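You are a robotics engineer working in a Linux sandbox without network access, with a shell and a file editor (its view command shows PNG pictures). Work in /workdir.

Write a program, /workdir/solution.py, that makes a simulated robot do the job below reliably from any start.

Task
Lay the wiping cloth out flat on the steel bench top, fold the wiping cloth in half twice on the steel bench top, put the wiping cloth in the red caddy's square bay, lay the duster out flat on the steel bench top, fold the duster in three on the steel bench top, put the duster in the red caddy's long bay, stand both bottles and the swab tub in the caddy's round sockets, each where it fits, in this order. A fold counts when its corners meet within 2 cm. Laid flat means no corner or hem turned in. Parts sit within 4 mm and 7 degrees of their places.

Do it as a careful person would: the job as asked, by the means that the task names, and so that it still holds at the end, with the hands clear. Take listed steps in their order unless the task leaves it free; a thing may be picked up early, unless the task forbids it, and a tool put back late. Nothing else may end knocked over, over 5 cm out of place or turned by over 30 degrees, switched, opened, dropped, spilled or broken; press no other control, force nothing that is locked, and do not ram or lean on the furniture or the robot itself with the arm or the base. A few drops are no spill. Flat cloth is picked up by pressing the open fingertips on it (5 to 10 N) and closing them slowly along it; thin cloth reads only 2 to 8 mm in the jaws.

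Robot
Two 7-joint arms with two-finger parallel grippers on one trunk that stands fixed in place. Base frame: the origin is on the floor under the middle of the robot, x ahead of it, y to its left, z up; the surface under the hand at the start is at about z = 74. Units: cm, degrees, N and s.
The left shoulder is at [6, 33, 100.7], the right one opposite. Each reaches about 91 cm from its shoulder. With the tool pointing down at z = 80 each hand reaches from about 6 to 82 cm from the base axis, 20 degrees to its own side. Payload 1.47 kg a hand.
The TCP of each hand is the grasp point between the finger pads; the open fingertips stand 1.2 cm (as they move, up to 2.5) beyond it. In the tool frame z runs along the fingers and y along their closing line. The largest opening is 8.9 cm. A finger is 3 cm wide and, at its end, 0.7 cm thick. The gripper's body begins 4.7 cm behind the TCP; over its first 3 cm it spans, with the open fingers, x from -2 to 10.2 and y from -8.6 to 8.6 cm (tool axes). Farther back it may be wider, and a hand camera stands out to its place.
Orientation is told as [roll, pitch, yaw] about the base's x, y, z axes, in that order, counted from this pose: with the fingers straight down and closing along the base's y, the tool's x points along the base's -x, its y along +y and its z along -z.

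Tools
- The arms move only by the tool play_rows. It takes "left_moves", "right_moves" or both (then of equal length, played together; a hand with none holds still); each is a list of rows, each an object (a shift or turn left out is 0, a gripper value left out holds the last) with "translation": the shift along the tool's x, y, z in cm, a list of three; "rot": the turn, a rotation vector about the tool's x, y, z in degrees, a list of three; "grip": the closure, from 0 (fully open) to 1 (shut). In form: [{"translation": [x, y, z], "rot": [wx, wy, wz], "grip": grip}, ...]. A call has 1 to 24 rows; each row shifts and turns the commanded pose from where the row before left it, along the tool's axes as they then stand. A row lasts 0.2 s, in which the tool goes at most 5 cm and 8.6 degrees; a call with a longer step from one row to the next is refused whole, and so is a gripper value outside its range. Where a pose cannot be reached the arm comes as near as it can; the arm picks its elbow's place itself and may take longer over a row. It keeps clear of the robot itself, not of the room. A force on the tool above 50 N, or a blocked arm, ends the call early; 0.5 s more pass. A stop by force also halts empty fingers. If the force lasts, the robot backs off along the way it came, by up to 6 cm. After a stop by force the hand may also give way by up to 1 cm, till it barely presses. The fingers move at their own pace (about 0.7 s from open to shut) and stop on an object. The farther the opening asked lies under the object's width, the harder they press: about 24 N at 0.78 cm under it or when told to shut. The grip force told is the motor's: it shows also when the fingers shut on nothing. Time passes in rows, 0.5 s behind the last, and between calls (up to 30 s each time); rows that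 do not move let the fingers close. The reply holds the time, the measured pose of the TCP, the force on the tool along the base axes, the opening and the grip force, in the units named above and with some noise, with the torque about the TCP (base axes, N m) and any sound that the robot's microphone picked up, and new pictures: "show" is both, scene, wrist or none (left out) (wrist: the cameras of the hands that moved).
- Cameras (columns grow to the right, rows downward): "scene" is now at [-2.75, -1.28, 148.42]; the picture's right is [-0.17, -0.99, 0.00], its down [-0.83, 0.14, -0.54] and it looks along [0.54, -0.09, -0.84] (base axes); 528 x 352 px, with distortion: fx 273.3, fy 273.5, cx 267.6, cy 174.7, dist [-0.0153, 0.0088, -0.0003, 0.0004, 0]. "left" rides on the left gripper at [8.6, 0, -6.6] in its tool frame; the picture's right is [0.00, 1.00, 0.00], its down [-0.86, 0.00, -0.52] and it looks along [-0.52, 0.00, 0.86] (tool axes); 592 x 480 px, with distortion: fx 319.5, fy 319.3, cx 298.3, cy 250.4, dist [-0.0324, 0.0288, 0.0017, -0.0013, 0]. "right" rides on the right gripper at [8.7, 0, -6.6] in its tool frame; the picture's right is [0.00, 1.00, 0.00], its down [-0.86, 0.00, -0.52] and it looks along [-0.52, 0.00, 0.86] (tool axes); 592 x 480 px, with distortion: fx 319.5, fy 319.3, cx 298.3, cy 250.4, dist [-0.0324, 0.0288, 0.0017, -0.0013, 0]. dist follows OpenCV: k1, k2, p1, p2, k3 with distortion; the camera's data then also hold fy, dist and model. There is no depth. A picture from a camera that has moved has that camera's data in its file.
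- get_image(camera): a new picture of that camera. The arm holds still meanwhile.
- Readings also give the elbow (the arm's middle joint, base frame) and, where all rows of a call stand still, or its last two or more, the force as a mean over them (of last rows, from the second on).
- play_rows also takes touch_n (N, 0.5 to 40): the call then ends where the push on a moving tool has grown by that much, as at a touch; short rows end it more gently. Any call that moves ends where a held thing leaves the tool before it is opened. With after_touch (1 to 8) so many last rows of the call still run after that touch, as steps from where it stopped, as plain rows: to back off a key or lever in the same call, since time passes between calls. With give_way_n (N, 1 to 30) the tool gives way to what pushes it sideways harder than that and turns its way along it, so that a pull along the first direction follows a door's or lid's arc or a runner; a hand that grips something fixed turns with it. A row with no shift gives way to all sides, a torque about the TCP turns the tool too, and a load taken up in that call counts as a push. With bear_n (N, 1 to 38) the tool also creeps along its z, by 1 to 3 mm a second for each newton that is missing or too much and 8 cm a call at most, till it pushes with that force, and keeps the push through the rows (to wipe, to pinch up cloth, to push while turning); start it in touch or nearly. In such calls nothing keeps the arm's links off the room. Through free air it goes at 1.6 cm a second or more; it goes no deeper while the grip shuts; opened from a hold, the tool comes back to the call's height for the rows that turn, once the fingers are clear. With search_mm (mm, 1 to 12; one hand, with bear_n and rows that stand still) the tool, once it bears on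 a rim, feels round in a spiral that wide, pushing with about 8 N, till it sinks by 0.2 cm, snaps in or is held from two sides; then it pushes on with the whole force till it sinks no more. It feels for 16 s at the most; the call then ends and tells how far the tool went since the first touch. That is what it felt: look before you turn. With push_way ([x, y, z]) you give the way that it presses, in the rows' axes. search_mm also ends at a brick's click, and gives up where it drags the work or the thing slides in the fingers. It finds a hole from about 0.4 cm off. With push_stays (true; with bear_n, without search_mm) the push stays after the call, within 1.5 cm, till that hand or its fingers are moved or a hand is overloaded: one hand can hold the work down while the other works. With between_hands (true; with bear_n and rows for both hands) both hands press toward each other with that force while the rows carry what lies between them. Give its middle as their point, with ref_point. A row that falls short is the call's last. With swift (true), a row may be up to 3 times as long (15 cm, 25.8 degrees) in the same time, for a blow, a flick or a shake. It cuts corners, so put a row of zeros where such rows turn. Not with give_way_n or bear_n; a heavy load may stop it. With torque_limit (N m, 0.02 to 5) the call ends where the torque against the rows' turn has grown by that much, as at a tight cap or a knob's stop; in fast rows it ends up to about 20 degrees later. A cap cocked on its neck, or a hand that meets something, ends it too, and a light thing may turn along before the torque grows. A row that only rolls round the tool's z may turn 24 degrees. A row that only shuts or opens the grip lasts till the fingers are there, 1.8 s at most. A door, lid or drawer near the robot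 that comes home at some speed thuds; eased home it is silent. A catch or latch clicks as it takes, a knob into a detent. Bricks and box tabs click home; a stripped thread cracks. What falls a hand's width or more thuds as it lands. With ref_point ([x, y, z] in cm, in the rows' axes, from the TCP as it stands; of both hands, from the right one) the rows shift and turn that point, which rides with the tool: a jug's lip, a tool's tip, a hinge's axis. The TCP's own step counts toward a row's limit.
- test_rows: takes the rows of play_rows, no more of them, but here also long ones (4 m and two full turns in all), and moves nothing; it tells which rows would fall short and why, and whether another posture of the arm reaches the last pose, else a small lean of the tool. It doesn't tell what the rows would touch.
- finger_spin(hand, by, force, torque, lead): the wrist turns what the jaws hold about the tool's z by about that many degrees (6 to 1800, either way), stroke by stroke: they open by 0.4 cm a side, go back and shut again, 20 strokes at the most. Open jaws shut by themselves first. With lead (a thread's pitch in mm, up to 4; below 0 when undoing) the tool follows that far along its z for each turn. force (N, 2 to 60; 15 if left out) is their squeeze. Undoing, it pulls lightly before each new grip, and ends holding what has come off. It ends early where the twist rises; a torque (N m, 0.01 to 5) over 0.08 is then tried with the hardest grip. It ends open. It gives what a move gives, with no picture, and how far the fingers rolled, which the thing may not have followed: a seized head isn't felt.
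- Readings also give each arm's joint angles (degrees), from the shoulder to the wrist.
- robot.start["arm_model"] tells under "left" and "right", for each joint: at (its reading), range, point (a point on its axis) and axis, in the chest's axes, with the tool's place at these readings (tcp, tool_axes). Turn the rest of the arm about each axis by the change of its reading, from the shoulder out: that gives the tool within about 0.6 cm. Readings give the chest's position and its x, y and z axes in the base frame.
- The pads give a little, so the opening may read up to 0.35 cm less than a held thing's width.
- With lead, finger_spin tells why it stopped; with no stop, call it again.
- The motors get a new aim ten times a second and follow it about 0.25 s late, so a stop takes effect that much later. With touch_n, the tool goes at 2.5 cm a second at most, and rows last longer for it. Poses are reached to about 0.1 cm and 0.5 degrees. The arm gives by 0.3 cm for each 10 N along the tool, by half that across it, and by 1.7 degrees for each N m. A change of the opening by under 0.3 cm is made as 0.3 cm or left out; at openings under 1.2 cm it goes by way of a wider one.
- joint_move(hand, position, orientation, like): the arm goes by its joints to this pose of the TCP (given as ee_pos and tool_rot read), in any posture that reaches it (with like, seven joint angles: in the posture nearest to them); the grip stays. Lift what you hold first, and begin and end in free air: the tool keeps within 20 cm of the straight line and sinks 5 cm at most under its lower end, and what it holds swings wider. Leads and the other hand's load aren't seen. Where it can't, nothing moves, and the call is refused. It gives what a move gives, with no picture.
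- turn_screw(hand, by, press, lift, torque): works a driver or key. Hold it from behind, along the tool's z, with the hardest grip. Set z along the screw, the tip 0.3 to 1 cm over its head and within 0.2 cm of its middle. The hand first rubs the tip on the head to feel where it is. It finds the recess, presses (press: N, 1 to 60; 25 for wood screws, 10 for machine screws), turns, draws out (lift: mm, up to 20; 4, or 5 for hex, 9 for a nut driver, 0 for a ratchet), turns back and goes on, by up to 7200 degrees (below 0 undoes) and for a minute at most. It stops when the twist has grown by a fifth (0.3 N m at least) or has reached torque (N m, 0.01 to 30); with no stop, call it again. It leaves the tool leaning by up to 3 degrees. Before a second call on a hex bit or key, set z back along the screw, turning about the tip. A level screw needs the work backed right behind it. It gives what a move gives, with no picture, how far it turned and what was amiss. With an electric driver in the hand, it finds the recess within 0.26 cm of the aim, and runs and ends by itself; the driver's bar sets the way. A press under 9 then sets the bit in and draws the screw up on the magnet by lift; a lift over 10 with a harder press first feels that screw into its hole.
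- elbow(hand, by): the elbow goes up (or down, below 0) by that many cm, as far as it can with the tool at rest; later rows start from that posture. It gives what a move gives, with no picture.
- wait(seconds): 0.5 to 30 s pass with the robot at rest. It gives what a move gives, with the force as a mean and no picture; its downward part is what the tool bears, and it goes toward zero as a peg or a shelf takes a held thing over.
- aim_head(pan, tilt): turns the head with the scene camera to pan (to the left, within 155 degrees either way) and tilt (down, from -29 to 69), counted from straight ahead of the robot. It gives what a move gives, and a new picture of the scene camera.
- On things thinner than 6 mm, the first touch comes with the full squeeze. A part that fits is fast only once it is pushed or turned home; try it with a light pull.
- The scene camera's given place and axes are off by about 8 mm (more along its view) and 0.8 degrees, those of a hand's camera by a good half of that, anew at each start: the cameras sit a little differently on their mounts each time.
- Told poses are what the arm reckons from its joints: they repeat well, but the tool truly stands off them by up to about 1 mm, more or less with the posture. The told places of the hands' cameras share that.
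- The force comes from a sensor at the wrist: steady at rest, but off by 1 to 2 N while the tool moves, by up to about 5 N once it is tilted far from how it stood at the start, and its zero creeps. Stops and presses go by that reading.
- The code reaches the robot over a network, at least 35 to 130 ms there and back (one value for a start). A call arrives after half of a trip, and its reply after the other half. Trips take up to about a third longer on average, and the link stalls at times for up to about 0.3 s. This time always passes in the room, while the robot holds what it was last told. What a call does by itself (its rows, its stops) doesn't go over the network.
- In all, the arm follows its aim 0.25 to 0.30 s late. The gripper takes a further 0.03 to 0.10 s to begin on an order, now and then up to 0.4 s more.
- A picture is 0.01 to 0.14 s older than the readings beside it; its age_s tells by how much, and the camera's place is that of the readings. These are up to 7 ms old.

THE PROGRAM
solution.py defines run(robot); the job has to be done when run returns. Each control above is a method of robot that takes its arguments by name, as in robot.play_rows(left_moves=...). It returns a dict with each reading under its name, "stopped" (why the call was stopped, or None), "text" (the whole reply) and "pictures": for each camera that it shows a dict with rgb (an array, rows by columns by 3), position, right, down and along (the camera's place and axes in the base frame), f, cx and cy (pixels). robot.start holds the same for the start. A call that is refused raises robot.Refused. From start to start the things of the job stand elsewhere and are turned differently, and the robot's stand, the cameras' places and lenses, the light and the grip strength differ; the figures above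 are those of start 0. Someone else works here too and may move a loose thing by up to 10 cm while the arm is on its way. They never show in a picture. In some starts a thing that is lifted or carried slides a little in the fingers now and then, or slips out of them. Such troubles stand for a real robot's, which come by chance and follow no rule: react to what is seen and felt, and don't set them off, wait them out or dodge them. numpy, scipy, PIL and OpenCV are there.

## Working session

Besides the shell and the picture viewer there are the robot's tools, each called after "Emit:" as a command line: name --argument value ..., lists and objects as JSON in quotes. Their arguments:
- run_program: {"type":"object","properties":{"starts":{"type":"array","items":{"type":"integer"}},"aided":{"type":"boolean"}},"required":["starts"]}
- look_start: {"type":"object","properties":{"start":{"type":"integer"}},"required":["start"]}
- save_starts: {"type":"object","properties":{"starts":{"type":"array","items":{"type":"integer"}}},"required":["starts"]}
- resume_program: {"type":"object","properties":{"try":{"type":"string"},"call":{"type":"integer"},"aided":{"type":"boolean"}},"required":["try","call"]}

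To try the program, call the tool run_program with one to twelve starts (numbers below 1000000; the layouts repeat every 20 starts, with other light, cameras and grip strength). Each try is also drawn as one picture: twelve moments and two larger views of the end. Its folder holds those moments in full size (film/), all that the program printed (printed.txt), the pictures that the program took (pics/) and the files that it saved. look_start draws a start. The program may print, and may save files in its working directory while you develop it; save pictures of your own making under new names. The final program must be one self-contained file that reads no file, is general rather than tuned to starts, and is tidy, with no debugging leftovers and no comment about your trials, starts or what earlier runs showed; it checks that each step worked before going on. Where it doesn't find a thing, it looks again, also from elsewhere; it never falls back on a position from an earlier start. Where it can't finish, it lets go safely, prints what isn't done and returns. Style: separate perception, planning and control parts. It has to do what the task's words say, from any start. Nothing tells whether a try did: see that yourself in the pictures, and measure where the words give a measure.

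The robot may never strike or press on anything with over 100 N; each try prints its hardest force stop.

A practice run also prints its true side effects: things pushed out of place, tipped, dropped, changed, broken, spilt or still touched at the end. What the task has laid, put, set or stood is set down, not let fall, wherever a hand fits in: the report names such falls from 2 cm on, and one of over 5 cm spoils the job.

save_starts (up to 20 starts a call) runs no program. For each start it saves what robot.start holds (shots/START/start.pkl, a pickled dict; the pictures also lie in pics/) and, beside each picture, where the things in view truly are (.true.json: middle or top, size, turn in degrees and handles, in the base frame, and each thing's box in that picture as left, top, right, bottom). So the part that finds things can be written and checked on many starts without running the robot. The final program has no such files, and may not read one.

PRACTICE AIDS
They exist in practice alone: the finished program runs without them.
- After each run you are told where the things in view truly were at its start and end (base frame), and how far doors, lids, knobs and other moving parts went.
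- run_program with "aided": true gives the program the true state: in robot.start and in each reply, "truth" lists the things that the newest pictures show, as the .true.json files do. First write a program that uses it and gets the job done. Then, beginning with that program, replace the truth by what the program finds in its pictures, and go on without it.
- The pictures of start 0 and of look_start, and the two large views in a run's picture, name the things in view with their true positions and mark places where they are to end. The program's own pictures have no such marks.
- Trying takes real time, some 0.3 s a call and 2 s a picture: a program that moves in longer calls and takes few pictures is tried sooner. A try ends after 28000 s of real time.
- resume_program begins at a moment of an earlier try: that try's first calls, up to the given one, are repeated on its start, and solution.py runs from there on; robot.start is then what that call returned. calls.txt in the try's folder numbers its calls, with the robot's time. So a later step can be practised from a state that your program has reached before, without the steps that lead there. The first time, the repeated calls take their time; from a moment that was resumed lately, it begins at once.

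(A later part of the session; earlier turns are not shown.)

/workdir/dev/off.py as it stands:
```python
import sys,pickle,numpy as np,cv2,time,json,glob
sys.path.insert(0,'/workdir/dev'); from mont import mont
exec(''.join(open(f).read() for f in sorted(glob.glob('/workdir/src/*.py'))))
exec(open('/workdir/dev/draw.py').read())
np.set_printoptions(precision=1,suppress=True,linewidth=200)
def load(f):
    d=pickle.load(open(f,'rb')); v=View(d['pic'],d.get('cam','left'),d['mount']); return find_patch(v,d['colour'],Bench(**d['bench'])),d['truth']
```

Emit:
run_program --starts '[103,104,105,106,107,119,120,121,122,128,130,133]' --aided true

```text
start 103: the program ran to its end; ended at 952 s after 494 calls; force stops 0; side effects: none; picture: runs/046_start103/film.png
truly, at the start (base frame, cm): wiping cloth middle [32.1, 29.5, 75.6], its own corners [[29.8, 38.1, 74.1], [27.4, 27.8, 74.1], [32.5, 15.9, 74.1], [43.6, 35.8, 74.1]], 34% lying open; steel bench top top [56.0, 0.0, 74.0], turned -90.0 degrees; red caddy's square bay top [34.4, -28.0, 74.4], turned -90.0 degrees; duster middle [55.9, 25.1, 75.8], its own corners [[54.3, 34.2, 74.5], [55.4, 25.6, 74.1], [55.7, 14.0, 74.1], [56.5, 29.2, 77.5]], 21% lying open; red caddy's long bay top [40.5, -44.1, 74.4], turned -90.0 degrees; degreaser bottle middle [70.7, -11.7, 79.8], turned 52.0 degrees; swab tub middle [71.8, -37.6, 77.8], turned 20.0 degrees; primer bottle middle [70.4, -48.1, 79.0], turned -56.0 degrees; caddy middle [40.5, -34.5, 75.5], turned -90.0 degrees
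truly, at the end (base frame, cm): wiping cloth middle [35.4, -27.1, 74.8], its own corners [[42.8, -19.9, 74.5], [42.9, -20.7, 74.6], [42.9, -20.6, 75.3], [40.9, -20.2, 75.0]], 27% lying open; steel bench top top [56.0, 0.0, 74.0], turned -90.0 degrees; red caddy's square bay top [34.4, -28.0, 74.4], turned -90.0 degrees; duster middle [41.0, -43.3, 74.8], its own corners [[54.3, -39.6, 75.1], [54.0, -46.3, 74.8], [28.2, -46.7, 76.3], [27.9, -40.6, 75.7]], 36% lying open; red caddy's long bay top [40.5, -44.1, 74.4], turned -90.0 degrees; degreaser bottle middle [50.1, -21.9, 80.2], turned 123.0 degrees; swab tub middle [50.0, -28.6, 78.2], turned -66.0 degrees; primer bottle middle [50.1, -34.7, 79.4], turned -102.0 degrees; caddy middle [40.5, -34.5, 75.5], turned -90.0 degrees

start 104: the program ran to its end; ended at 1114 s after 490 calls; force stops 0; side effects: none; picture: runs/046_start104/film.png
truly, at the start (base frame, cm): wiping cloth middle [32.8, 21.4, 75.6], its own corners [[32.2, 30.1, 74.1], [29.7, 20.4, 74.1], [36.2, 10.8, 74.1], [44.6, 25.3, 74.1]], 34% lying open; steel bench top top [56.0, -5.0, 74.0], turned -90.0 degrees; red caddy's square bay top [34.4, -33.0, 74.4], turned -90.0 degrees; duster middle [58.5, 25.3, 76.0], its own corners [[56.0, 34.2, 74.4], [58.0, 25.7, 74.1], [63.1, 16.2, 74.1], [58.7, 27.8, 77.8]], 21% lying open; red caddy's long bay top [40.5, -49.1, 74.4], turned -90.0 degrees; degreaser bottle middle [65.6, -42.7, 79.8], turned 15.0 degrees; swab tub middle [69.0, -20.7, 77.8], turned 69.0 degrees; primer bottle middle [77.8, -24.5, 79.0], turned 47.0 degrees; caddy middle [40.5, -39.5, 75.5], turned -90.0 degrees
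truly, at the end (base frame, cm): wiping cloth middle [68.0, 9.2, 75.2], its own corners [[66.1, 3.1, 75.9], [65.0, 5.7, 74.1], [58.7, 24.9, 74.9], [70.3, 13.6, 74.1]], 30% lying open; steel bench top top [56.0, -5.0, 74.0], turned -90.0 degrees; red caddy's square bay top [34.4, -33.0, 74.4], turned -90.0 degrees; duster middle [56.2, 45.5, 75.2], its own corners [[52.7, 56.0, 74.4], [55.9, 46.4, 74.1], [60.3, 34.7, 74.1], [55.5, 48.7, 75.6]], 25% lying open; red caddy's long bay top [40.5, -49.1, 74.4], turned -90.0 degrees; swab tub middle [69.0, -20.7, 77.8], turned 69.0 degrees; primer bottle middle [77.8, -24.5, 79.0], turned 47.0 degrees; caddy middle [40.5, -39.5, 75.5], turned -90.0 degrees
Stopped: watchdog. Not done: flatten, fold and stow the wiping cloth; flatten, fold and stow the duster; stand the degreaser bottle in its socket; stand the primer bottle in its socket; stand the swab tub in its socket.

start 105: the program ran to its end; ended at 908 s after 466 calls; force stops 0; side effects: none; picture: runs/046_start105/film.png
truly, at the start (base frame, cm): wiping cloth middle [32.2, 36.7, 75.9], its own corners [[28.9, 45.6, 74.1], [26.5, 35.2, 74.1], [37.4, 26.6, 74.1], [45.3, 42.9, 74.1]], 34% lying open; steel bench top top [56.0, 10.0, 74.0], turned -90.0 degrees; red caddy's square bay top [34.4, -18.0, 74.4], turned -90.0 degrees; duster middle [58.1, 33.0, 76.0], its own corners [[59.1, 42.1, 74.4], [57.7, 34.2, 74.2], [53.5, 22.6, 74.1], [59.9, 36.1, 78.1]], 20% lying open; red caddy's long bay top [40.5, -34.1, 74.4], turned -90.0 degrees; degreaser bottle middle [63.7, 1.5, 79.8], turned -33.0 degrees; swab tub middle [64.1, -38.6, 77.8], turned 16.0 degrees; primer bottle middle [73.3, -14.2, 79.0], turned 170.0 degrees;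 caddy middle [40.5, -24.5, 75.5], turned -90.0 degrees
truly, at the end (base frame, cm): wiping cloth middle [35.2, -17.0, 74.9], its own corners [[42.8, -10.2, 74.5], [39.9, -10.9, 74.5], [36.4, -8.7, 76.0], [42.9, -11.1, 74.7]], 26% lying open; steel bench top top [56.0, 10.0, 74.0], turned -90.0 degrees; red caddy's square bay top [34.4, -18.0, 74.4], turned -90.0 degrees; duster middle [40.7, -35.0, 75.0], its own corners [[53.4, -40.1, 76.0], [53.3, -33.6, 77.2], [28.4, -29.6, 75.2], [27.6, -36.3, 75.9]], 33% lying open; red caddy's long bay top [40.5, -34.1, 74.4], turned -90.0 degrees; degreaser bottle middle [50.1, -11.7, 80.2], turned 26.0 degrees; swab tub middle [50.1, -18.6, 78.2], turned -68.0 degrees; primer bottle middle [50.1, -24.5, 79.4], turned -115.0 degrees; caddy middle [40.5, -24.5, 75.5], turned -90.0 degrees

start 106: the program ran to its end; ended at 1081 s after 490 calls; force stops 1, the hardest at 50 N; side effects: none; picture: runs/046_start106/film.png
truly, at the start (base frame, cm): wiping cloth middle [38.0, 18.5, 75.7], its own corners [[35.0, 26.6, 74.1], [35.2, 17.2, 74.1], [42.5, 8.4, 74.1], [50.5, 24.4, 74.1]], 34% lying open; steel bench top top [61.0, -5.0, 74.0], turned -90.0 degrees; red caddy's square bay top [39.4, -33.0, 74.4], turned -90.0 degrees; duster middle [61.1, 17.4, 75.9], its own corners [[65.5, 25.9, 74.5], [61.7, 17.6, 74.1], [58.6, 7.8, 74.1], [61.7, 20.0, 79.5]], 21% lying open; red caddy's long bay top [45.5, -49.1, 74.4], turned -90.0 degrees; degreaser bottle middle [72.3, -29.5, 79.8], turned 176.0 degrees; swab tub middle [69.2, -13.2, 77.8], turned 158.0 degrees; primer bottle middle [72.5, -40.7, 79.0], turned 174.0 degrees; caddy middle [45.5, -39.5, 75.5], turned -90.0 degrees
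truly, at the end (base frame, cm): wiping cloth middle [49.4, 1.8, 74.2], its own corners [[29.9, 9.6, 74.1], [57.0, 20.8, 74.1], [68.8, -5.6, 74.6], [42.5, -15.7, 75.9]], 98% lying open; steel bench top top [61.0, -5.0, 74.0], turned -90.0 degrees; red caddy's square bay top [39.6, -34.0, 74.4], turned -91.0 degrees; duster middle [62.0, 41.0, 75.1], its own corners [[65.8, 53.9, 74.2], [61.8, 44.6, 74.1], [59.0, 27.4, 74.1], [63.5, 40.9, 77.9]], 29% lying open; red caddy's long bay top [45.4, -50.2, 74.4], turned -91.0 degrees; degreaser bottle middle [72.3, -29.5, 79.8], turned 176.0 degrees; primer bottle middle [72.5, -40.7, 79.0], turned 174.0 degrees; caddy middle [45.6, -40.7, 75.5], turned -91.0 degrees
Stopped: watchdog. Not done: flatten, fold and stow the wiping cloth; flatten, fold and stow the duster; stand the degreaser bottle in its socket; stand the primer bottle in its socket; stand the swab tub in its socket.

start 107: the program ran to its end; ended at 1055 s after 537 calls; force stops 0; side effects: none; picture: runs/046_start107/film.png
truly, at the start (base frame, cm): wiping cloth middle [34.1, 28.5, 75.6], its own corners [[30.1, 36.5, 74.1], [30.6, 27.5, 74.1], [38.3, 17.5, 74.1], [44.2, 35.6, 74.1]], 37% lying open; steel bench top top [56.0, 0.0, 74.0], turned -90.0 degrees; red caddy's square bay top [34.4, -28.0, 74.4], turned -90.0 degrees; duster middle [61.0, 33.0, 75.9], its own corners [[59.3, 42.3, 74.4], [61.1, 33.0, 74.1], [60.6, 22.0, 74.1], [61.5, 35.7, 78.7]], 23% lying open; red caddy's long bay top [40.5, -44.1, 74.4], turned -90.0 degrees; degreaser bottle middle [66.4, -20.7, 79.8], turned 78.0 degrees; swab tub middle [63.3, -32.5, 77.8], turned -108.0 degrees; primer bottle middle [61.8, -48.9, 79.0], turned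 -147.0 degrees; caddy middle [40.5, -34.5, 75.5], turned -90.0 degrees
truly, at the end (base frame, cm): wiping cloth middle [35.2, -27.9, 74.8], its own corners [[41.9, -20.2, 74.5], [42.5, -21.1, 74.6], [43.2, -21.8, 75.8], [41.7, -21.9, 75.3]], 27% lying open; steel bench top top [56.0, 0.0, 74.0], turned -90.0 degrees; red caddy's square bay top [34.4, -28.0, 74.4], turned -90.0 degrees; duster middle [40.6, -45.2, 74.8], its own corners [[28.5, -41.0, 76.3], [53.4, -44.0, 75.6], [53.5, -50.0, 75.9], [27.5, -46.8, 74.7]], 35% lying open; red caddy's long bay top [40.5, -44.1, 74.4], turned -90.0 degrees; degreaser bottle middle [50.1, -21.7, 80.2], turned 153.0 degrees; swab tub middle [50.1, -28.6, 78.2], turned 161.0 degrees; primer bottle middle [50.1, -34.6, 79.4], turned 114.0 degrees; caddy middle [40.5, -34.5, 75.5], turned -90.0 degrees

start 119: the program ran to its end; ended at 1186 s after 524 calls; force stops 1, the hardest at 56 N; side effects: none; picture: runs/046_start119/film.png
truly, at the start (base frame, cm): wiping cloth middle [38.4, 20.0, 75.6], its own corners [[35.6, 29.5, 74.2], [35.1, 18.6, 74.1], [43.2, 9.9, 74.1], [52.2, 22.2, 74.1]], 35% lying open; steel bench top top [61.0, -5.0, 74.0], turned -90.0 degrees; red caddy's square bay top [39.4, -33.0, 74.4], turned -90.0 degrees; duster middle [61.3, 25.9, 75.8], its own corners [[64.1, 34.9, 74.5], [62.0, 26.0, 74.1], [63.6, 14.2, 74.6], [62.3, 28.9, 79.3]], 25% lying open; red caddy's long bay top [45.5, -49.1, 74.4], turned -90.0 degrees; degreaser bottle middle [67.7, -55.6, 79.8], turned 13.0 degrees; swab tub middle [60.6, -12.4, 77.8], turned -145.0 degrees; primer bottle middle [65.9, -27.4, 79.0], turned -29.0 degrees; caddy middle [45.5, -39.5, 75.5], turned -90.0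 degrees
truly, at the end (base frame, cm): wiping cloth middle [49.7, 2.3, 74.2], its own corners [[41.8, -16.9, 74.1], [65.4, -4.4, 74.1], [57.7, 21.5, 74.1], [31.2, 10.1, 75.4]], 97% lying open; steel bench top top [61.0, -5.0, 74.0], turned -90.0 degrees; red caddy's square bay top [39.4, -33.0, 74.4], turned -90.0 degrees; duster middle [62.6, 43.3, 75.1], its own corners [[63.9, 56.9, 74.5], [62.4, 47.2, 74.1], [64.1, 27.4, 74.7], [64.3, 43.8, 77.8]], 35% lying open; red caddy's long bay top [45.5, -49.1, 74.4], turned -90.0 degrees; swab tub middle [69.6, -36.5, 77.8], turned 156.0 degrees; primer bottle middle [65.9, -27.4, 79.0], turned -29.0 degrees; caddy middle [45.5, -39.5, 75.5], turned -90.0 degrees
Stopped: watchdog. Not done: flatten, fold and stow the wiping cloth; flatten, fold and stow the duster; stand the degreaser bottle in its socket; stand the primer bottle in its socket; stand the swab tub in its socket.

start 120: the program ran to its end; ended at 1007 s after 459 calls; force stops 0; side effects: none; picture: runs/046_start120/film.png
truly, at the start (base frame, cm): wiping cloth middle [32.4, 20.4, 75.8], its own corners [[28.6, 28.5, 74.2], [30.3, 18.9, 74.1], [39.1, 6.9, 74.1], [39.1, 27.9, 74.1]], 34% lying open; steel bench top top [56.0, -10.0, 74.0], turned -90.0 degrees; red caddy's square bay top [34.4, -38.0, 74.4], turned -90.0 degrees; duster middle [56.7, 19.1, 75.8], its own corners [[55.7, 29.6, 74.5], [56.5, 20.4, 74.1], [58.2, 7.1, 74.1], [54.9, 22.5, 77.9]], 24% lying open; red caddy's long bay top [40.5, -54.1, 74.4], turned -90.0 degrees; degreaser bottle middle [67.1, -54.5, 79.8], turned -174.0 degrees; swab tub middle [69.4, -25.1, 77.8], turned 173.0 degrees; primer bottle middle [79.9, -36.3, 79.0], turned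 -106.0 degrees; caddy middle [40.5, -44.5, 75.5], turned -90.0 degrees
truly, at the end (base frame, cm): wiping cloth middle [43.6, 2.9, 74.2], its own corners [[62.3, -5.4, 74.5], [51.6, 21.2, 75.2], [24.8, 11.6, 75.0], [36.0, -14.5, 74.1]], 99% lying open; steel bench top top [56.0, -10.0, 74.0], turned -90.0 degrees; red caddy's square bay top [34.4, -38.0, 74.4], turned -90.0 degrees; duster middle [57.7, 41.1, 75.0], its own corners [[54.7, 54.6, 74.9], [55.4, 44.9, 74.1], [63.8, 25.8, 75.0], [54.3, 41.8, 77.9]], 39% lying open; red caddy's long bay top [40.5, -54.1, 74.4], turned -90.0 degrees; swab tub middle [69.4, -25.1, 77.8], turned 173.0 degrees; primer bottle middle [79.9, -36.3, 79.0], turned -106.0 degrees; caddy middle [40.5, -44.5, 75.5], turned -90.0 degrees
Stopped: watchdog. Not done: flatten, fold and stow the wiping cloth; flatten, fold and stow the duster; stand the degreaser bottle in its socket; stand the primer bottle in its socket; stand the swab tub in its socket.

start 121: the program ran to its end; ended at 927 s after 449 calls; force stops 0; side effects: none; picture: runs/046_start121/film.png
truly, at the start (base frame, cm): wiping cloth middle [31.9, 41.5, 75.7], its own corners [[30.4, 50.2, 74.1], [28.0, 41.1, 74.1], [34.7, 30.1, 74.1], [44.9, 46.2, 74.1]], 35% lying open; steel bench top top [56.0, 10.0, 74.0], turned -90.0 degrees; red caddy's square bay top [34.4, -18.0, 74.4], turned -90.0 degrees; duster middle [57.6, 39.7, 76.0], its own corners [[57.4, 48.3, 74.3], [57.0, 40.3, 74.1], [58.4, 28.7, 74.1], [58.3, 43.8, 77.0]], 21% lying open; red caddy's long bay top [40.5, -34.1, 74.4], turned -90.0 degrees; degreaser bottle middle [64.6, -10.3, 79.8], turned -61.0 degrees; swab tub middle [71.3, -32.7, 77.8], turned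 142.0 degrees; primer bottle middle [74.4, -11.6, 79.0], turned 49.0 degrees
truly, at the end (base frame, cm): wiping cloth middle [35.3, -18.2, 74.8], its own corners [[42.4, -11.3, 74.5], [43.0, -11.9, 74.7], [43.2, -11.9, 75.1], [42.4, -12.0, 75.3]], 27% lying open; steel bench top top [56.0, 10.0, 74.0], turned -90.0 degrees; red caddy's square bay top [34.4, -18.0, 74.4], turned -90.0 degrees; duster middle [40.6, -34.4, 74.8], its own corners [[27.0, -32.8, 76.1], [52.8, -31.4, 76.2], [54.4, -37.4, 74.7], [29.0, -37.4, 74.6]], 36% lying open; red caddy's long bay top [40.5, -34.1, 74.4], turned -90.0 degrees; degreaser bottle middle [50.1, -11.7, 80.2], turned 8.0 degrees; swab tub middle [50.1, -18.6, 78.2], turned 52.0 degrees; primer bottle middle [50.2, -24.5, 79.4], turned 118.0 degrees; caddy middle [40.5, -24.5, 75.5], turned -90.0 degrees

start 122: the program ran to its end; ended at 23 s after 33 calls; force stops 0; side effects: none; picture: runs/046_start122/film.png
truly, at the start (base frame, cm): wiping cloth middle [30.7, 49.4, 75.6], its own corners [[30.5, 57.6, 74.1], [30.5, 49.3, 74.1], [34.3, 38.5, 74.1], [41.5, 54.3, 74.1]], 36% lying open; steel bench top top [56.0, 20.0, 74.0], turned -90.0 degrees; red caddy's square bay top [34.4, -8.0, 74.4], turned -90.0 degrees; duster middle [55.8, 49.6, 75.7], its own corners [[57.7, 58.6, 74.4], [56.5, 50.8, 74.1], [52.8, 38.2, 74.1], [56.4, 52.6, 79.0]], 23% lying open; red caddy's long bay top [40.5, -24.1, 74.4], turned -90.0 degrees; degreaser bottle middle [68.8, -0.8, 79.8], turned -53.0 degrees; swab tub middle [67.6, -21.6, 77.8], turned 80.0 degrees; primer bottle middle [53.3, -38.3, 79.0], turned -143.0 degrees; caddy middle [40.5, -14.5, 75.5], turned -90.0 degrees
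truly, at the end (base frame, cm): wiping cloth middle [30.7, 49.4, 75.6], its own corners [[30.5, 57.6, 74.1], [30.5, 49.3, 74.1], [34.3, 38.5, 74.1], [41.5, 54.3, 74.1]], 36% lying open; steel bench top top [56.0, 20.0, 74.0], turned -90.0 degrees; red caddy's square bay top [34.4, -8.0, 74.4], turned -90.0 degrees; duster middle [55.8, 49.6, 75.7], its own corners [[57.7, 58.6, 74.4], [56.5, 50.8, 74.1], [52.8, 38.2, 74.1], [56.4, 52.6, 79.0]], 23% lying open; red caddy's long bay top [40.5, -24.1, 74.4], turned -90.0 degrees; degreaser bottle middle [68.8, -0.8, 79.8], turned -53.0 degrees; swab tub middle [67.6, -21.6, 77.8], turned 80.0 degrees; primer bottle middle [53.3, -38.3, 79.0], turned -143.0 degrees; caddy middle [40.5, -14.5, 75.5], turned -90.0 degrees
Stopped: the caddy and the bench are not in view. Not done: find the bench and the caddy; stand the bottles and the tub out of the way; slide the duster out of the way; flatten, fold and stow the wiping cloth; flatten, fold and stow the duster; stand the degreaser bottle in its socket; stand the primer bottle in its socket; stand the swab tub in its socket.

start 128: the program ran to its end; ended at 798 s after 401 calls; force stops 0; side effects: none; picture: runs/046_start128/film.png
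truly, at the start (base frame, cm): wiping cloth middle [31.7, 26.9, 75.9], its own corners [[30.5, 35.7, 74.1], [30.3, 26.2, 74.1], [34.8, 16.7, 74.1], [42.2, 31.1, 74.1]], 31% lying open; steel bench top top [56.0, 0.0, 74.0], turned -90.0 degrees; red caddy's square bay top [34.4, -28.0, 74.4], turned -90.0 degrees; duster middle [54.0, 24.2, 75.9], its own corners [[55.7, 33.5, 74.4], [53.5, 24.9, 74.2], [55.0, 13.9, 74.1], [54.6, 27.2, 78.1]], 22% lying open; red caddy's long bay top [40.5, -44.1, 74.4], turned -90.0 degrees; degreaser bottle middle [66.0, -45.6, 79.8], turned 165.0 degrees; swab tub middle [72.6, -22.2, 77.8], turned -99.0 degrees; primer bottle middle [81.6, -29.8, 79.0], turned -12.0 degrees; caddy middle [40.5, -34.5, 75.5], turned -90.0 degrees
truly, at the end (base frame, cm): wiping cloth middle [35.5, -27.5, 75.0], its own corners [[40.2, -19.0, 74.5], [42.5, -22.0, 74.6], [43.7, -21.8, 74.9], [41.0, -19.6, 74.7]], 27% lying open; steel bench top top [56.0, 0.0, 74.0], turned -90.0 degrees; red caddy's square bay top [34.4, -28.0, 74.4], turned -90.0 degrees; duster middle [41.4, -44.5, 75.0], its own corners [[54.7, -39.9, 75.3], [54.6, -47.5, 74.8], [28.4, -47.4, 76.3], [28.9, -40.5, 76.4]], 34% lying open; red caddy's long bay top [40.5, -44.1, 74.4], turned -90.0 degrees; degreaser bottle middle [50.2, -21.8, 80.2], turned -93.0 degrees; swab tub middle [72.6, -22.2, 77.8], turned -99.0 degrees; primer bottle middle [73.9, -30.8, 75.5], turned 90.0 degrees; caddy middle [40.5, -34.5, 75.5], turned -90.0 degrees
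Stopped: there is no way to stand the primer bottle up. Not done: stand the primer bottle in its socket; stand the swab tub in its socket.

start 130: the program ran to its end; ended at 588 s after 290 calls; force stops 0; side effects: none; picture: runs/046_start130/film.png
truly, at the start (base frame, cm): wiping cloth middle [38.2, 34.0, 75.7], its own corners [[35.6, 41.6, 74.1], [36.0, 32.6, 74.1], [43.3, 24.0, 74.1], [48.5, 41.2, 74.1]], 31% lying open; steel bench top top [61.0, 5.0, 74.0], turned -90.0 degrees; red caddy's square bay top [39.4, -22.9, 74.4], turned -90.0 degrees; duster middle [64.8, 31.3, 75.8], its own corners [[62.9, 40.7, 74.5], [63.4, 32.0, 74.1], [67.8, 22.0, 74.1], [65.5, 35.3, 77.6]], 20% lying open; red caddy's long bay top [45.5, -39.0, 74.4], turned -90.0 degrees; degreaser bottle middle [56.2, 0.4, 79.8], turned 112.0 degrees; swab tub middle [71.8, -33.4, 77.8], turned 39.0 degrees; primer bottle middle [80.7, -31.3, 79.0], turned 163.0 degrees; caddy middle [45.5, -29.5, 75.5], turned -90.0 degrees
truly, at the end (base frame, cm): wiping cloth middle [40.3, -22.3, 74.8], its own corners [[46.7, -15.3, 74.5], [47.7, -15.6, 74.5], [47.7, -15.4, 75.3], [46.0, -15.1, 75.8]], 26% lying open; steel bench top top [61.0, 5.0, 74.0], turned -90.0 degrees; red caddy's square bay top [39.4, -23.0, 74.4], turned -90.0 degrees; duster middle [46.2, 10.6, 74.5], its own corners [[46.7, 24.1, 74.5], [52.4, 21.8, 75.7], [45.8, -3.2, 75.4], [40.3, -1.1, 75.9]], 36% lying open; red caddy's long bay top [45.5, -39.1, 74.4], turned -90.0 degrees; degreaser bottle middle [69.6, -17.0, 79.8], turned 93.0 degrees; swab tub middle [71.8, -33.4, 77.8], turned 39.0 degrees; primer bottle middle [80.7, -31.3, 79.0], turned 163.0 degrees; caddy middle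 [45.5, -29.5, 75.5], turned -90.0 degrees
Stopped: a hand fell short. Not done: flatten, fold and stow the duster; stand the degreaser bottle in its socket; stand the primer bottle in its socket; stand the swab tub in its socket.

start 133: the program ran to its end; ended at 981 s after 435 calls; force stops 0; side effects: none; picture: runs/046_start133/film.png
truly, at the start (base frame, cm): wiping cloth middle [30.4, 34.8, 75.6], its own corners [[29.2, 43.5, 74.1], [25.8, 34.1, 74.1], [35.4, 24.5, 74.1], [43.5, 39.3, 74.1]], 37% lying open; steel bench top top [56.0, 10.0, 74.0], turned -90.0 degrees; red caddy's square bay top [34.4, -18.0, 74.4], turned -90.0 degrees; duster middle [56.4, 44.2, 75.8], its own corners [[61.9, 51.9, 74.5], [56.2, 44.8, 74.1], [51.5, 35.0, 74.1], [59.7, 47.0, 78.4]], 22% lying open; red caddy's long bay top [40.5, -34.1, 74.4], turned -90.0 degrees; degreaser bottle middle [71.7, -32.5, 79.8], turned 153.0 degrees; swab tub middle [71.8, -6.0, 77.8], turned -151.0 degrees; primer bottle middle [68.5, -23.3, 79.0], turned -180.0 degrees
truly, at the end (base frame, cm): wiping cloth middle [47.5, 13.1, 74.8], its own corners [[55.7, 19.2, 76.6], [40.7, 23.7, 74.1], [43.2, 23.8, 75.0], [60.5, 11.0, 74.3]], 34% lying open; steel bench top top [56.0, 10.0, 74.0], turned -90.0 degrees; red caddy's square bay top [34.4, -18.0, 74.4], turned -90.0 degrees; duster middle [56.1, 60.5, 75.4], its own corners [[61.5, 69.2, 74.5], [55.9, 61.2, 74.1], [51.8, 50.8, 74.1], [59.6, 64.0, 75.7]], 22% lying open; red caddy's long bay top [40.5, -34.1, 74.4], turned -90.0 degrees; swab tub middle [71.8, -6.0, 77.8], turned -151.0 degrees; caddy middle [40.5, -24.5, 75.5], turned -90.0 degrees
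Stopped: watchdog. Not done: flatten, fold and stow the wiping cloth; flatten, fold and stow the duster; stand the degreaser bottle in its socket; stand the primer bottle in its socket; stand the swab tub in its socket.
```

```bash
cd /workdir; for s in 103 104 105 106 107 119 120 121 128 130 133; do echo == $s; awk '/FLAT blue/{f=1} /> spread|shake_loose|SEE yellow/{f=0} f' runs/046_start$s/log.txt | grep -E "pinched|JUDGE|lay_in|nudge|BAY|!|RAISE" | sed -E 's/r=[0-9]+ //; s/t=[0-9]+ //; s/array//g; s/ z \[.*//; s/JUDGE/J/; s/pinched/p/; s/RAISE Setback the corners.*/X/; s/stopped in row [0-9]+//' | cut -c1-70 | paste -sd' ' | cut -c1-1300; done
```

```text
== 103
[104] p (8.0,) [0.24, 0.24] [115] J 1.02 pairs [ 0.6  1.2 29.1 29.6 30.2 28.6] [123] p (12.0,) [0.39] [139] J 1.44 pairs [3.  1.8 0.4 1.4 1.8 2.8] [140] > lay_in_bay [147] p (8.0,) [1.05, 0.39] [154] J 1.53 pairs [2.8 1.8 0.5 1.2 1.8 2.6] [154] NOT IN BAY [ 3.4 35.9] [155] > lay_in_bay [163] p (8.0,) [0.39, 0.99] [176] J 0.44 pairs [0.8 2.1 2.  0.7 1.1 2.1] [176] IN BAY [-0.8 -1.3]
== 104
[138] p (8.0,) [0.25, 0.25] [149] J 0.51 pairs [ 0.9  1.1 29.5 29.3 29.9 28.9] [156] p (12.0,) [0.25] [171] p (16.0,) [1.04] [187] p (20.0,) [0.36] [203] J 2.05 pairs [1.  4.3 3.6 0.6 1.2 4.1] [203] X [364] p (8.0,) [0.28, 0.25] [375] J 0.77 pairs [ 1.2  1.4 28.6 29.4 29.7 28.4] [383] p (12.0,) [0.28] [401] J 5.60 pairs [1.8 7.7 2.7 3.7 5.3 4. ] [401] X
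== 105
[182] p (8.0,) [0.24, 0.84] [198] p (10.0,) [0.24, 0.32] [209] J 1.03 pairs [ 1.5  1.8 29.4 29.1 30.2 28.4] [216] p (12.0,) [0.28] [232] J 1.62 pairs [2.8 1.7 0.6 2.8 1.9 2.3] [233] > lay_in_bay [240] p (8.0,) [0.24, 0.32] [247] J 2.04 pairs [2.9 2.2 0.4 2.4 2.4 2.5] [247] NOT IN BAY [ 4.8 34.7] [248] > lay_in_bay [256] p (8.0,) [0.4, 0.32] [269] J 2.06 pairs [3.  7.  0.9 4.4 6.7 3. ] [269] IN BAY [-0.5  0.1]
== 106
[103] p (8.0,) [0.24, 0.24] [114] J 0.27 pairs [ 0.7  0.9 29.2 29.5 30.1 28.7] [122] p (12.0,) [0.37] [138] J 1.87 pairs [1.8 1.  1.3 0.5 1.9 1. ] [138] X [272] p (8.0,) [0.24, 0.24] [283] J 0.53 pairs [29.4 28.5  1.1  0.5 29.3 28.6] [291] p (12.0,) [0.37] [307] J 2.11 pairs [1.5 2.8 1.1 2.  2.6 2.2] [307] X
== 107
[110] p (8.0,) [0.35, 0.23] [121] J 0.79 pairs [ 0.6  1.1 29.1 29.6 29.4 29.2] [129] p (12.0,) [0.39] [145] J 1.43 pairs [2.2 1.7 2.8 0.8 2.3 1.3] [146] > lay_in_bay [153] p (8.0,) [0.23, 0.43] [160] J 1.42 pairs [2.2 1.7 2.3 0.7 2.2 1.4] [160] NOT IN BAY [ 3.2 35.7] [161] > lay_in_bay [168] p (8.0,) [0.31, 0.35] [181] J 1.72 pairs [1.1 1.6 1.9 1.6 2.4 1.3] [181] IN BAY [-0.6 -1.6]
== 119
[148] p (8.0,) [0.25, 0.25] [159] J 0.79 pairs [ 0.8  1.  29.4 29.8 30.3 28.9] [167] p (12.0,) [0.37] [183] J 2.71 pairs [3.2 1.6 2.7 1.2 4.  1.1] [183] X
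== 120
[92] p (8.0,) [0.24, 0.24] [103] J 1.18 pairs [ 0.8  1.2 29.4 29.8 30.5 28.7] [110] p (12.0,) [0.37] [126] J 1.30 pairs [0.5 0.8 1.  0.5 1.  0.8] [127] > lay_in_bay [135] p (8.0,) [0.44, 0.37] [148] J 2.77 pairs [1.1 1.2 3.3 3.1 3.6 3. ] [148] X [156] p (9.0,) [0.24] [284] p (8.0,) [0.24, 0.24] [295] J 1.12 pairs [ 1.7  1.2 29.7 28.7 29.9 28.5] [303] p (12.0,) [0.37] [319] J 1.25 pairs [1.7 0.2 1.5 1.6 1.7 1.5] [320] > lay_in_bay [328] p (8.0,) [0.24, 0.51] [335] J 1.51 pairs [2.  0.2 1.2 2.1 1.3 2.1] [335] NOT IN BAY [ 1.5 41.2] [336] > lay_in_bay [343] p (8.0,) [0.24, 0.48] [350] J 1.35 pairs [2.2 0.2 1.  2.3 1.1 2.3] [350] NOT IN BAY [ 2.  41.2] [351] > lay_in_bay [359] p (8.0,) [0.24, 0.31] [371] J 2.34 pairs [5.5 3.3 3.9 2.9 4.2 4.9] [371] X [379] p (9.0,) [0.2]
== 121
[82] p (8.0,) [0.23, 0.23] [93] J 0.63 pairs [ 1.   0.8 29.4 29.4 30.2 28.7] [100] p (12.0,) [0.52] [116] J 0.51 pairs [2.3 0.8 1.4 1.2 1.6 1.1] [117] > lay_in_bay [125] p (8.0,) [0.31, 0.47] [138] J 0.71 pairs [0.9 0.8 1.1 0.4 1.2 0.9] [138] IN BAY [-0.6 -0.9]
== 128
[83] p (8.0,) [0.23, 0.23] [94] J 0.61 pairs [ 1.   0.9 29.4 29.4 30.1 28.7] [101] p (12.0,) [0.4] [117] J 0.79 pairs [1.6 0.7 1.8 1.5 1.7 1. ] [118] > lay_in_bay [126] p (8.0,) [0.96, 0.53] [139] J 1.38 pairs [3.8 3.5 1.  1.3 4.5 2.8] [139] IN BAY [-0.4 -0.5]
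== 130
[104] p (8.0,) [0.24, 0.24] [115] J 0.64 pairs [ 0.4  1.6 29.  29.7 30.  28.7] [122] p (12.0,) [0.36] [138] J 0.79 pairs [1.5 0.5 1.3 1.1 1.2 1.2] [139] > lay_in_bay [147] p (8.0,) [0.48, 0.44] [159] J 0.83 pairs [1.  1.8 1.5 0.8 1.3 2.2] [159] IN BAY [-1.  -1.3]
== 133
[124] p (8.0,) [0.97, 0.24] [140] p (10.0,) [0.24, 0.24] [151] J 1.78 pairs [ 4.5  2.3 29.3 26.9 31.1 25.2] [151] X [220] p (8.0,) [0.24, 0.24] [231] J 0.37 pairs [29.1 29.6  0.5  1.4 29.3 29.4] [239] p (12.0,) [0.36] [257] J 2.22 pairs [3.5 1.2 2.8 2.5 3.1 2. ] [257] X [370] p (8.0,) [0.24, 0.24] [381] J 0.69 pairs [ 1.6  1.2 29.4 29.2 30.1 28.5] [387] p (12.0,) [0.32] [403] J 5.57 pairs [11.5 10.4  1.6  2.6  9.1 12.8] [403] X
```

```bash
cd /workdir && python3 dev/bluestat.py 046 2>&1 | cut -c1-150 | grep -v half;  tail -32 runs/046_start130/log.txt | cut -c1-260; grep -v "SEE\|smooth\|pinched\|taut\|spread" runs/046_start128/log.txt | tail -22 | cut -c1-250
```

```text
tart103 139       quart ahead [-0.8  0.7  0.8 -0.6] left [ 0.5 -0.5 -1.9  0.8] z [0.3 0.5 0.2 0.1] max 3.0
tart103 154       bay   ahead [-0.8  0.7  0.9 -0.6] left [ 0.5 -0.4 -1.6  0.8] z [0.3 0.5 0.1 0.1] max 2.8
tart103 176       bay   ahead [-2.   0.1  0.1 -0.1] left [ 0.2 -0.2 -0.3  0.5] z [1.  1.3 0.6 0.5] max 2.1
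tart104 203       quart ahead [-0.3  0.3  0.4 -3.6] left [ 0.1 -0.1  0.5 -1. ] z [1.2 0.5 0.3 0.1] max 4.3
tart104 401       quart ahead [-3.2  4.3  0.7 -0.7] left [ 0.3 -1.2 -0.4  0.4] z [1.1 0.5 0.8 0.1] max 7.7
tart105 232       quart ahead [ 0.  -0.   0.2 -2.1] left [ 0.2 -0.2 -0.8  0.9] z [1.8 0.1 0.1 0.1] max 2.8
tart105 247       bay   ahead [-0.4  0.4  0.7 -1.7] left [ 0.3 -0.3 -0.6  1.1] z [2.  0.1 0.1 0.1] max 2.9
tart105 269       bay   ahead [-4.7  1.5  1.5 -1.5] left [ 2.4 -0.7  0.2 -0.2] z [2.  0.7 0.5 0.5] max 6.9
tart106 138       quart ahead [-0.4  0.5  0.3 -0.9] left [-0.  -0.1 -0.2  1.1] z [0.7 0.6 0.1 0.1] max 1.8
tart106 307       quart ahead [-0.5  0.4  0.3 -1.3] left [-0.6 -0.2 -0.   1.1] z [2.1 1.6 0.1 0.1] max 2.2
tart107 145       quart ahead [-0.5  0.2 -0.  -1.8] left [-1.4  0.2 -0.3  1.1] z [0.5 0.7 0.1 0.1] max 2.8
tart107 160       bay   ahead [-0.8  0.4  0.3 -1.5] left [-1.2  0.1 -0.3  1. ] z [0.6 0.6 0.1 0.1] max 2.3
tart107 181       bay   ahead [-0.5  1.   0.3 -0.3] left [-0.4 -0.4  0.3  1.3] z [1.3 1.8 0.6 0.5] max 2.1
tart119 183       quart ahead [-0.5  1.1  0.3 -2.3] left [-0.2 -0.3 -0.2  1.6] z [0.9 1.  0.1 0.1] max 3.9
tart120 126       quart ahead [-0.   0.4  0.  -0.3] left [ 0.   0.2 -0.  -0.3] z [1.4 0.8 0.6 0.5] max 0.9
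tart120 148       bay   ahead [-0.7  0.3  0.5 -0.3] left [-1.4 -1.7  1.4  1.8] z [1.3 0.8 1.1 0.5] max 3.6
tart120 319       quart ahead [ 0.1  1.1 -0.1 -0.2] left [ 0.2  0.7 -0.2 -0.3] z [1.6 0.4 0.2 0.1] max 1.7
tart120 335       bay   ahead [-1.2  0.3  0.1 -0.1] left [ 0.6  1.  -0.2 -0.2] z [1.7 0.4 0.2 0.1] max 1.6
tart120 350       bay   ahead [-1.6  0.3  0.1 -0.1] left [ 0.6  0.9 -0.1 -0.2] z [1.6 0.4 0.2 0.1] max 1.9
tart120 371       bay   ahead [-2.5  1.9  0.   0.1] left [ 1.8 -0.9 -2.2  1.1] z [1.6 3.7 0.5 0.5] max 5.1
tart121 116       quart ahead [-0.3  0.3  0.1 -1.2] left [-0.1  0.1 -1.1  0.8] z [0.5 0.1 0.1 0.1] max 2.3
tart121 138       bay   ahead [-0.3  0.5  0.3 -0.3] left [-0.1  0.   0.   0.7] z [1.3 1.1 0.7 0.5] max 1.1
tart128 117       quart ahead [-0.   0.5 -0.9 -0.1] left [ 0.3  0.4  0.  -0.7] z [1.6 1.3 1.3 0.1] max 1.5
tart128 139       bay   ahead [-0.7  1.9  0.7 -1.4] left [ 1.1 -1.2 -1.3  1.8] z [0.7 0.9 0.6 0.5] max 4.5
tart130 138       quart ahead [-0.1  0.2  0.4 -0.7] left [-0.2  0.3 -0.5  0.5] z [1.1 0.9 0.1 0.1] max 1.5
tart130 159       bay   ahead [-1.2  0.5  0.5 -0.5] left [ 0.3 -0.1 -0.3  0.1] z [1.8 1.3 0.5 0.5] max 1.8
tart133 257       quart ahead [-0.2  0.7 -0.2 -2. ] left [-0.2  0.  -0.6  1.5] z [2.8 0.5 0.8 0.3] max 3.1
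tart133 403       quart ahead [-1.8  3.2  1.8 -3.9] left [ 4.1 -4.9 -4.1  5.7] z [0.4 0.7 1.  0.1] max 12.8
[277] t=568 r=1154    pressed l z 0.07 tilt 2.00 F 7.9 M 11
[277] t=568 r=1154    pressed r z 0.08 tilt 2.10 F 7.7 M 10
[279] t=572 r=1167 pinched (0.8,) [0.2, 0.2]
[284] t=583 r=1195    ! left hand out of reach, approached as far as the arm can: row 1 (row 1: joint 1, 3 at its end (1 is at the shoulder); short by 0.7 cm and 0.0 degrees)
[284] t=583 r=1195    follow: a hand fell short goal {'left': (array([43.7, 22.3, 90. ]), 258), 'right': (array([38.6,  1.4, 90. ]), 258)} | l tip [43.7 22.3 86.6] yaw 258 F [-0.3  0.3  0.5] w 2.0 | r tip [38.6  1.4 87.3] yaw 258 F [ 0.9  0.1 -0.5] w 2.0
[284] t=583 r=1195    joints [173.4, 20.5, -173.4, 165.1, -77.6, -9.2, 159.0] [64.3, 1.0, -2.8, 135.8, -57.6, 46.5, 26.0] [8.72, -27.9, 129.89]
[284] t=583 r=1195 RAISE Trouble a hand fell short
[284] t=583 r=1195 > empty_hands
[285] t=584 r=1196    ! left hand out of reach, approached as far as the arm can: row 1 (row 1: joint 1, 3 at its end (1 is at the shoulder); short by 1.5 cm and 0.0 degrees)
[285] t=584 r=1196    follow: a hand fell short goal {'left': (array([43.7, 22.3, 90. ]), 258), 'right': (array([38.6,  1.4, 90. ]), 258)} | l tip [43.8 22.3 86.8] yaw 258 F [-0.1  0.5  0.4] w 2.0 | r tip [38.6  1.4 88.7] yaw 258 F [ 1.   0.2 -0.5] w 2.0
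[285] t=584 r=1196    joints [176.5, 20.6, -176.5, 165.0, -78.0, -8.2, 159.0] [64.3, -0.7, -2.5, 135.4, -56.0, 47.8, 23.9] [8.3, -28.69, 130.09]
[286] t=585 r=1197    ! left hand out of reach, approached as far as the arm can: row 1 (row 1: joint 1, 3 at its end (1 is at the shoulder); short by 3.0 cm and 0.0 degrees)
[286] t=585 r=1197    follow: a hand fell short goal {'left': (array([43.8, 22.3, 90. ]), 258), 'right': (array([38.6,  1.4, 90. ]), 258)} | l tip [43.8 22.2 87. ] yaw 258 F [ 0.1  0.3 -0.1] w 2.0 | r tip [38.6  1.4 90. ] yaw 258 F [ 0.9  0.2 -0.6] w 2.0
[286] t=585 r=1197    joints [175.1, 20.9, -175.0, 165.1, -77.9, -8.6, 159.1] [64.3, -2.1, -2.2, 134.9, -54.5, 49.1, 21.9] [8.0, -29.3, 130.18]
[286] t=585 r=1197 RAISE Trouble a hand fell short
[286] t=585 r=1197 > empty_hands
[287] t=586 r=1197    ! left hand out of reach, approached as far as the arm can: row 1 (row 1: joint 1, 3 at its end (1 is at the shoulder); short by 1.3 cm and 0.0 degrees)
[287] t=586 r=1197    follow: a hand fell short goal {'left': (array([43.8, 22.2, 90. ]), 258), 'right': (array([38.6,  1.4, 90. ]), 258)} | l tip [43.8 22.3 87.2] yaw 258 F [-0.4  0.5  0.2] w 2.0 | r tip [38.6  1.4 90. ] yaw 258 F [ 0.9  0.3 -0.7] w 2.0
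[287] t=586 r=1197    joints [176.3, 21.4, -176.3, 165.2, -78.2, -8.3, 159.2] [64.3, -2.1, -2.2, 134.9, -54.5, 49.1, 21.9] [8.0, -29.3, 130.18]
[288] t=586 r=1198    ! left hand out of reach, approached as far as the arm can: row 1 (row 1: joint 1, 3 at its end (1 is at the shoulder); short by 2.7 cm and 0.0 degrees)
[288] t=586 r=1198    follow: a hand fell short goal {'left': (array([43.8, 22.3, 90. ]), 258), 'right': (array([38.6,  1.4, 90. ]), 258)} | l tip [43.8 22.3 87.3] yaw 258 F [0.2 0.2 0.4] w 2.0 | r tip [38.6  1.4 90. ] yaw 258 F [ 0.8  0.4 -0.6] w 2.0
[288] t=586 r=1198    joints [176.5, 21.6, -176.5, 165.2, -78.1, -8.3, 159.1] [64.3, -2.1, -2.2, 134.9, -54.5, 49.1, 21.9] [8.0, -29.3, 130.18]
[288] t=586 r=1198 RAISE Trouble a hand fell short
[288] t=586 r=1198 > empty_hands
[289] t=587 r=1198    ! left hand out of reach, approached as far as the arm can: row 1 (row 1: joint 1, 3 at its end (1 is at the shoulder); short by 1.2 cm and 0.0 degrees)
[289] t=587 r=1198    follow: a hand fell short goal {'left': (array([43.8, 22.3, 90. ]), 258), 'right': (array([38.6,  1.4, 90. ]), 258)} | l tip [43.9 22.3 87.5] yaw 258 F [-0.4  0.2  0.6] w 2.0 | r tip [38.6  1.4 90. ] yaw 258 F [ 0.7  0.3 -0.5] w 2.0
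[289] t=587 r=1198    joints [176.5, 22.0, -176.5, 165.4, -77.9, -8.4, 158.9] [64.3, -2.1, -2.2, 134.9, -54.5, 49.1, 21.9] [8.0, -29.3, 130.18]
[290] t=588 r=1199    ! left hand out of reach, approached as far as the arm can: row 1 (row 1: joint 1, 3 at its end (1 is at the shoulder); short by 2.5 cm and 2.0 degrees)
[290] t=588 r=1199    follow: a hand fell short goal {'left': (array([43.9, 22.3, 90. ]), 258), 'right': (array([38.6,  1.4, 90. ]), 258)} | l tip [43.9 22.2 87.5] yaw 258 F [0.1 0.1 0.4] w 2.0 | r tip [38.6  1.4 90. ] yaw 258 F [ 0.7  0.2 -0.5] w 2.0
[290] t=588 r=1199    joints [175.5, 21.8, -175.5, 164.9, -79.3, -8.7, 160.4] [64.3, -2.1, -2.2, 134.9, -54.5, 49.1, 21.9] [8.0, -29.3, 130.18]
[290] t=588 r=1199 RAISE Trouble a hand fell short
[290] t=588 r=1199 END
[380] t=778 r=1622    ! stopped in row 6 (right hand): the held thing left the tool; the commanded pose is now the measured one
[380] t=778 r=1622    follow: stopped in row 6 (right hand): the held thing left the tool; goal {'right': (array([ 50.1, -35.5,  84.2]), 90)} | r tip [ 74.3 -31.5  80.8] yaw 159 F [-0.1  0.6  1.8] w 1.88
[382] t=781 r=1624 RAISE Setback the primer bottle slipped
[384] t=783 r=1627   find pri [ 68.6 -30.1] expected None true ([73.9, -30.8, 75.5], 90)
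[386] t=785 r=1629   find pri [ 68.7 -32.7] expected None true ([73.9, -30.8, 75.5], 90)
[386] t=785 r=1629 searched pri Sighting(foot=array([ 79. , -30.9]), way=array([-1.,  0.])) {'name': 'primer bottle', 'centre': [73.9, -30.8, 75.5], 'size': [3.0, 3.0, 10.0], 'yaw': 90.0, 'tilt': 90, 'foot_top_z': [73.6, 77.4]}
[386] t=785 r=1629 > stand_up pri
[387] t=785 r=1630 RAISE Trouble there is no way to stand the primer bottle up
[387] t=785 r=1630 > empty_hands
[390] t=788 r=1633   find pri [ 68.6 -30.1] expected None true ([73.9, -30.8, 75.5], 90)
[392] t=790 r=1635   find pri None expected None true ([73.9, -30.8, 75.5], 90)
[392] t=790 r=1635 searched pri Sighting(foot=array([ 79. , -30.9]), way=array([-1.,  0.])) {'name': 'primer bottle', 'centre': [73.9, -30.8, 75.5], 'size': [3.0, 3.0, 10.0], 'yaw': 90.0, 'tilt': 90, 'foot_top_z': [73.6, 77.4]}
[392] t=790 r=1635 > stand_up pri
[393] t=790 r=1636 RAISE Trouble there is no way to stand the primer bottle up
[393] t=790 r=1636 > empty_hands
[396] t=793 r=1639   find pri [ 68.7 -30.1] expected None true ([73.9, -30.8, 75.5], 90)
[398] t=794 r=1641   find pri [ 68.7 -32.8] expected None true ([73.9, -30.8, 75.5], 90)
[398] t=794 r=1641 searched pri Sighting(foot=array([ 79., -31.]), way=array([-1.,  0.])) {'name': 'primer bottle', 'centre': [73.9, -30.8, 75.5], 'size': [3.0, 3.0, 10.0], 'yaw': 90.0, 'tilt': 90, 'foot_top_z': [73.6, 77.4]}
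[398] t=794 r=1641 > stand_up pri
[399] t=794 r=1642 RAISE Trouble there is no way to stand the primer bottle up
[399] t=794 r=1642 > empty_hands
[401] t=798 r=1644 END
```

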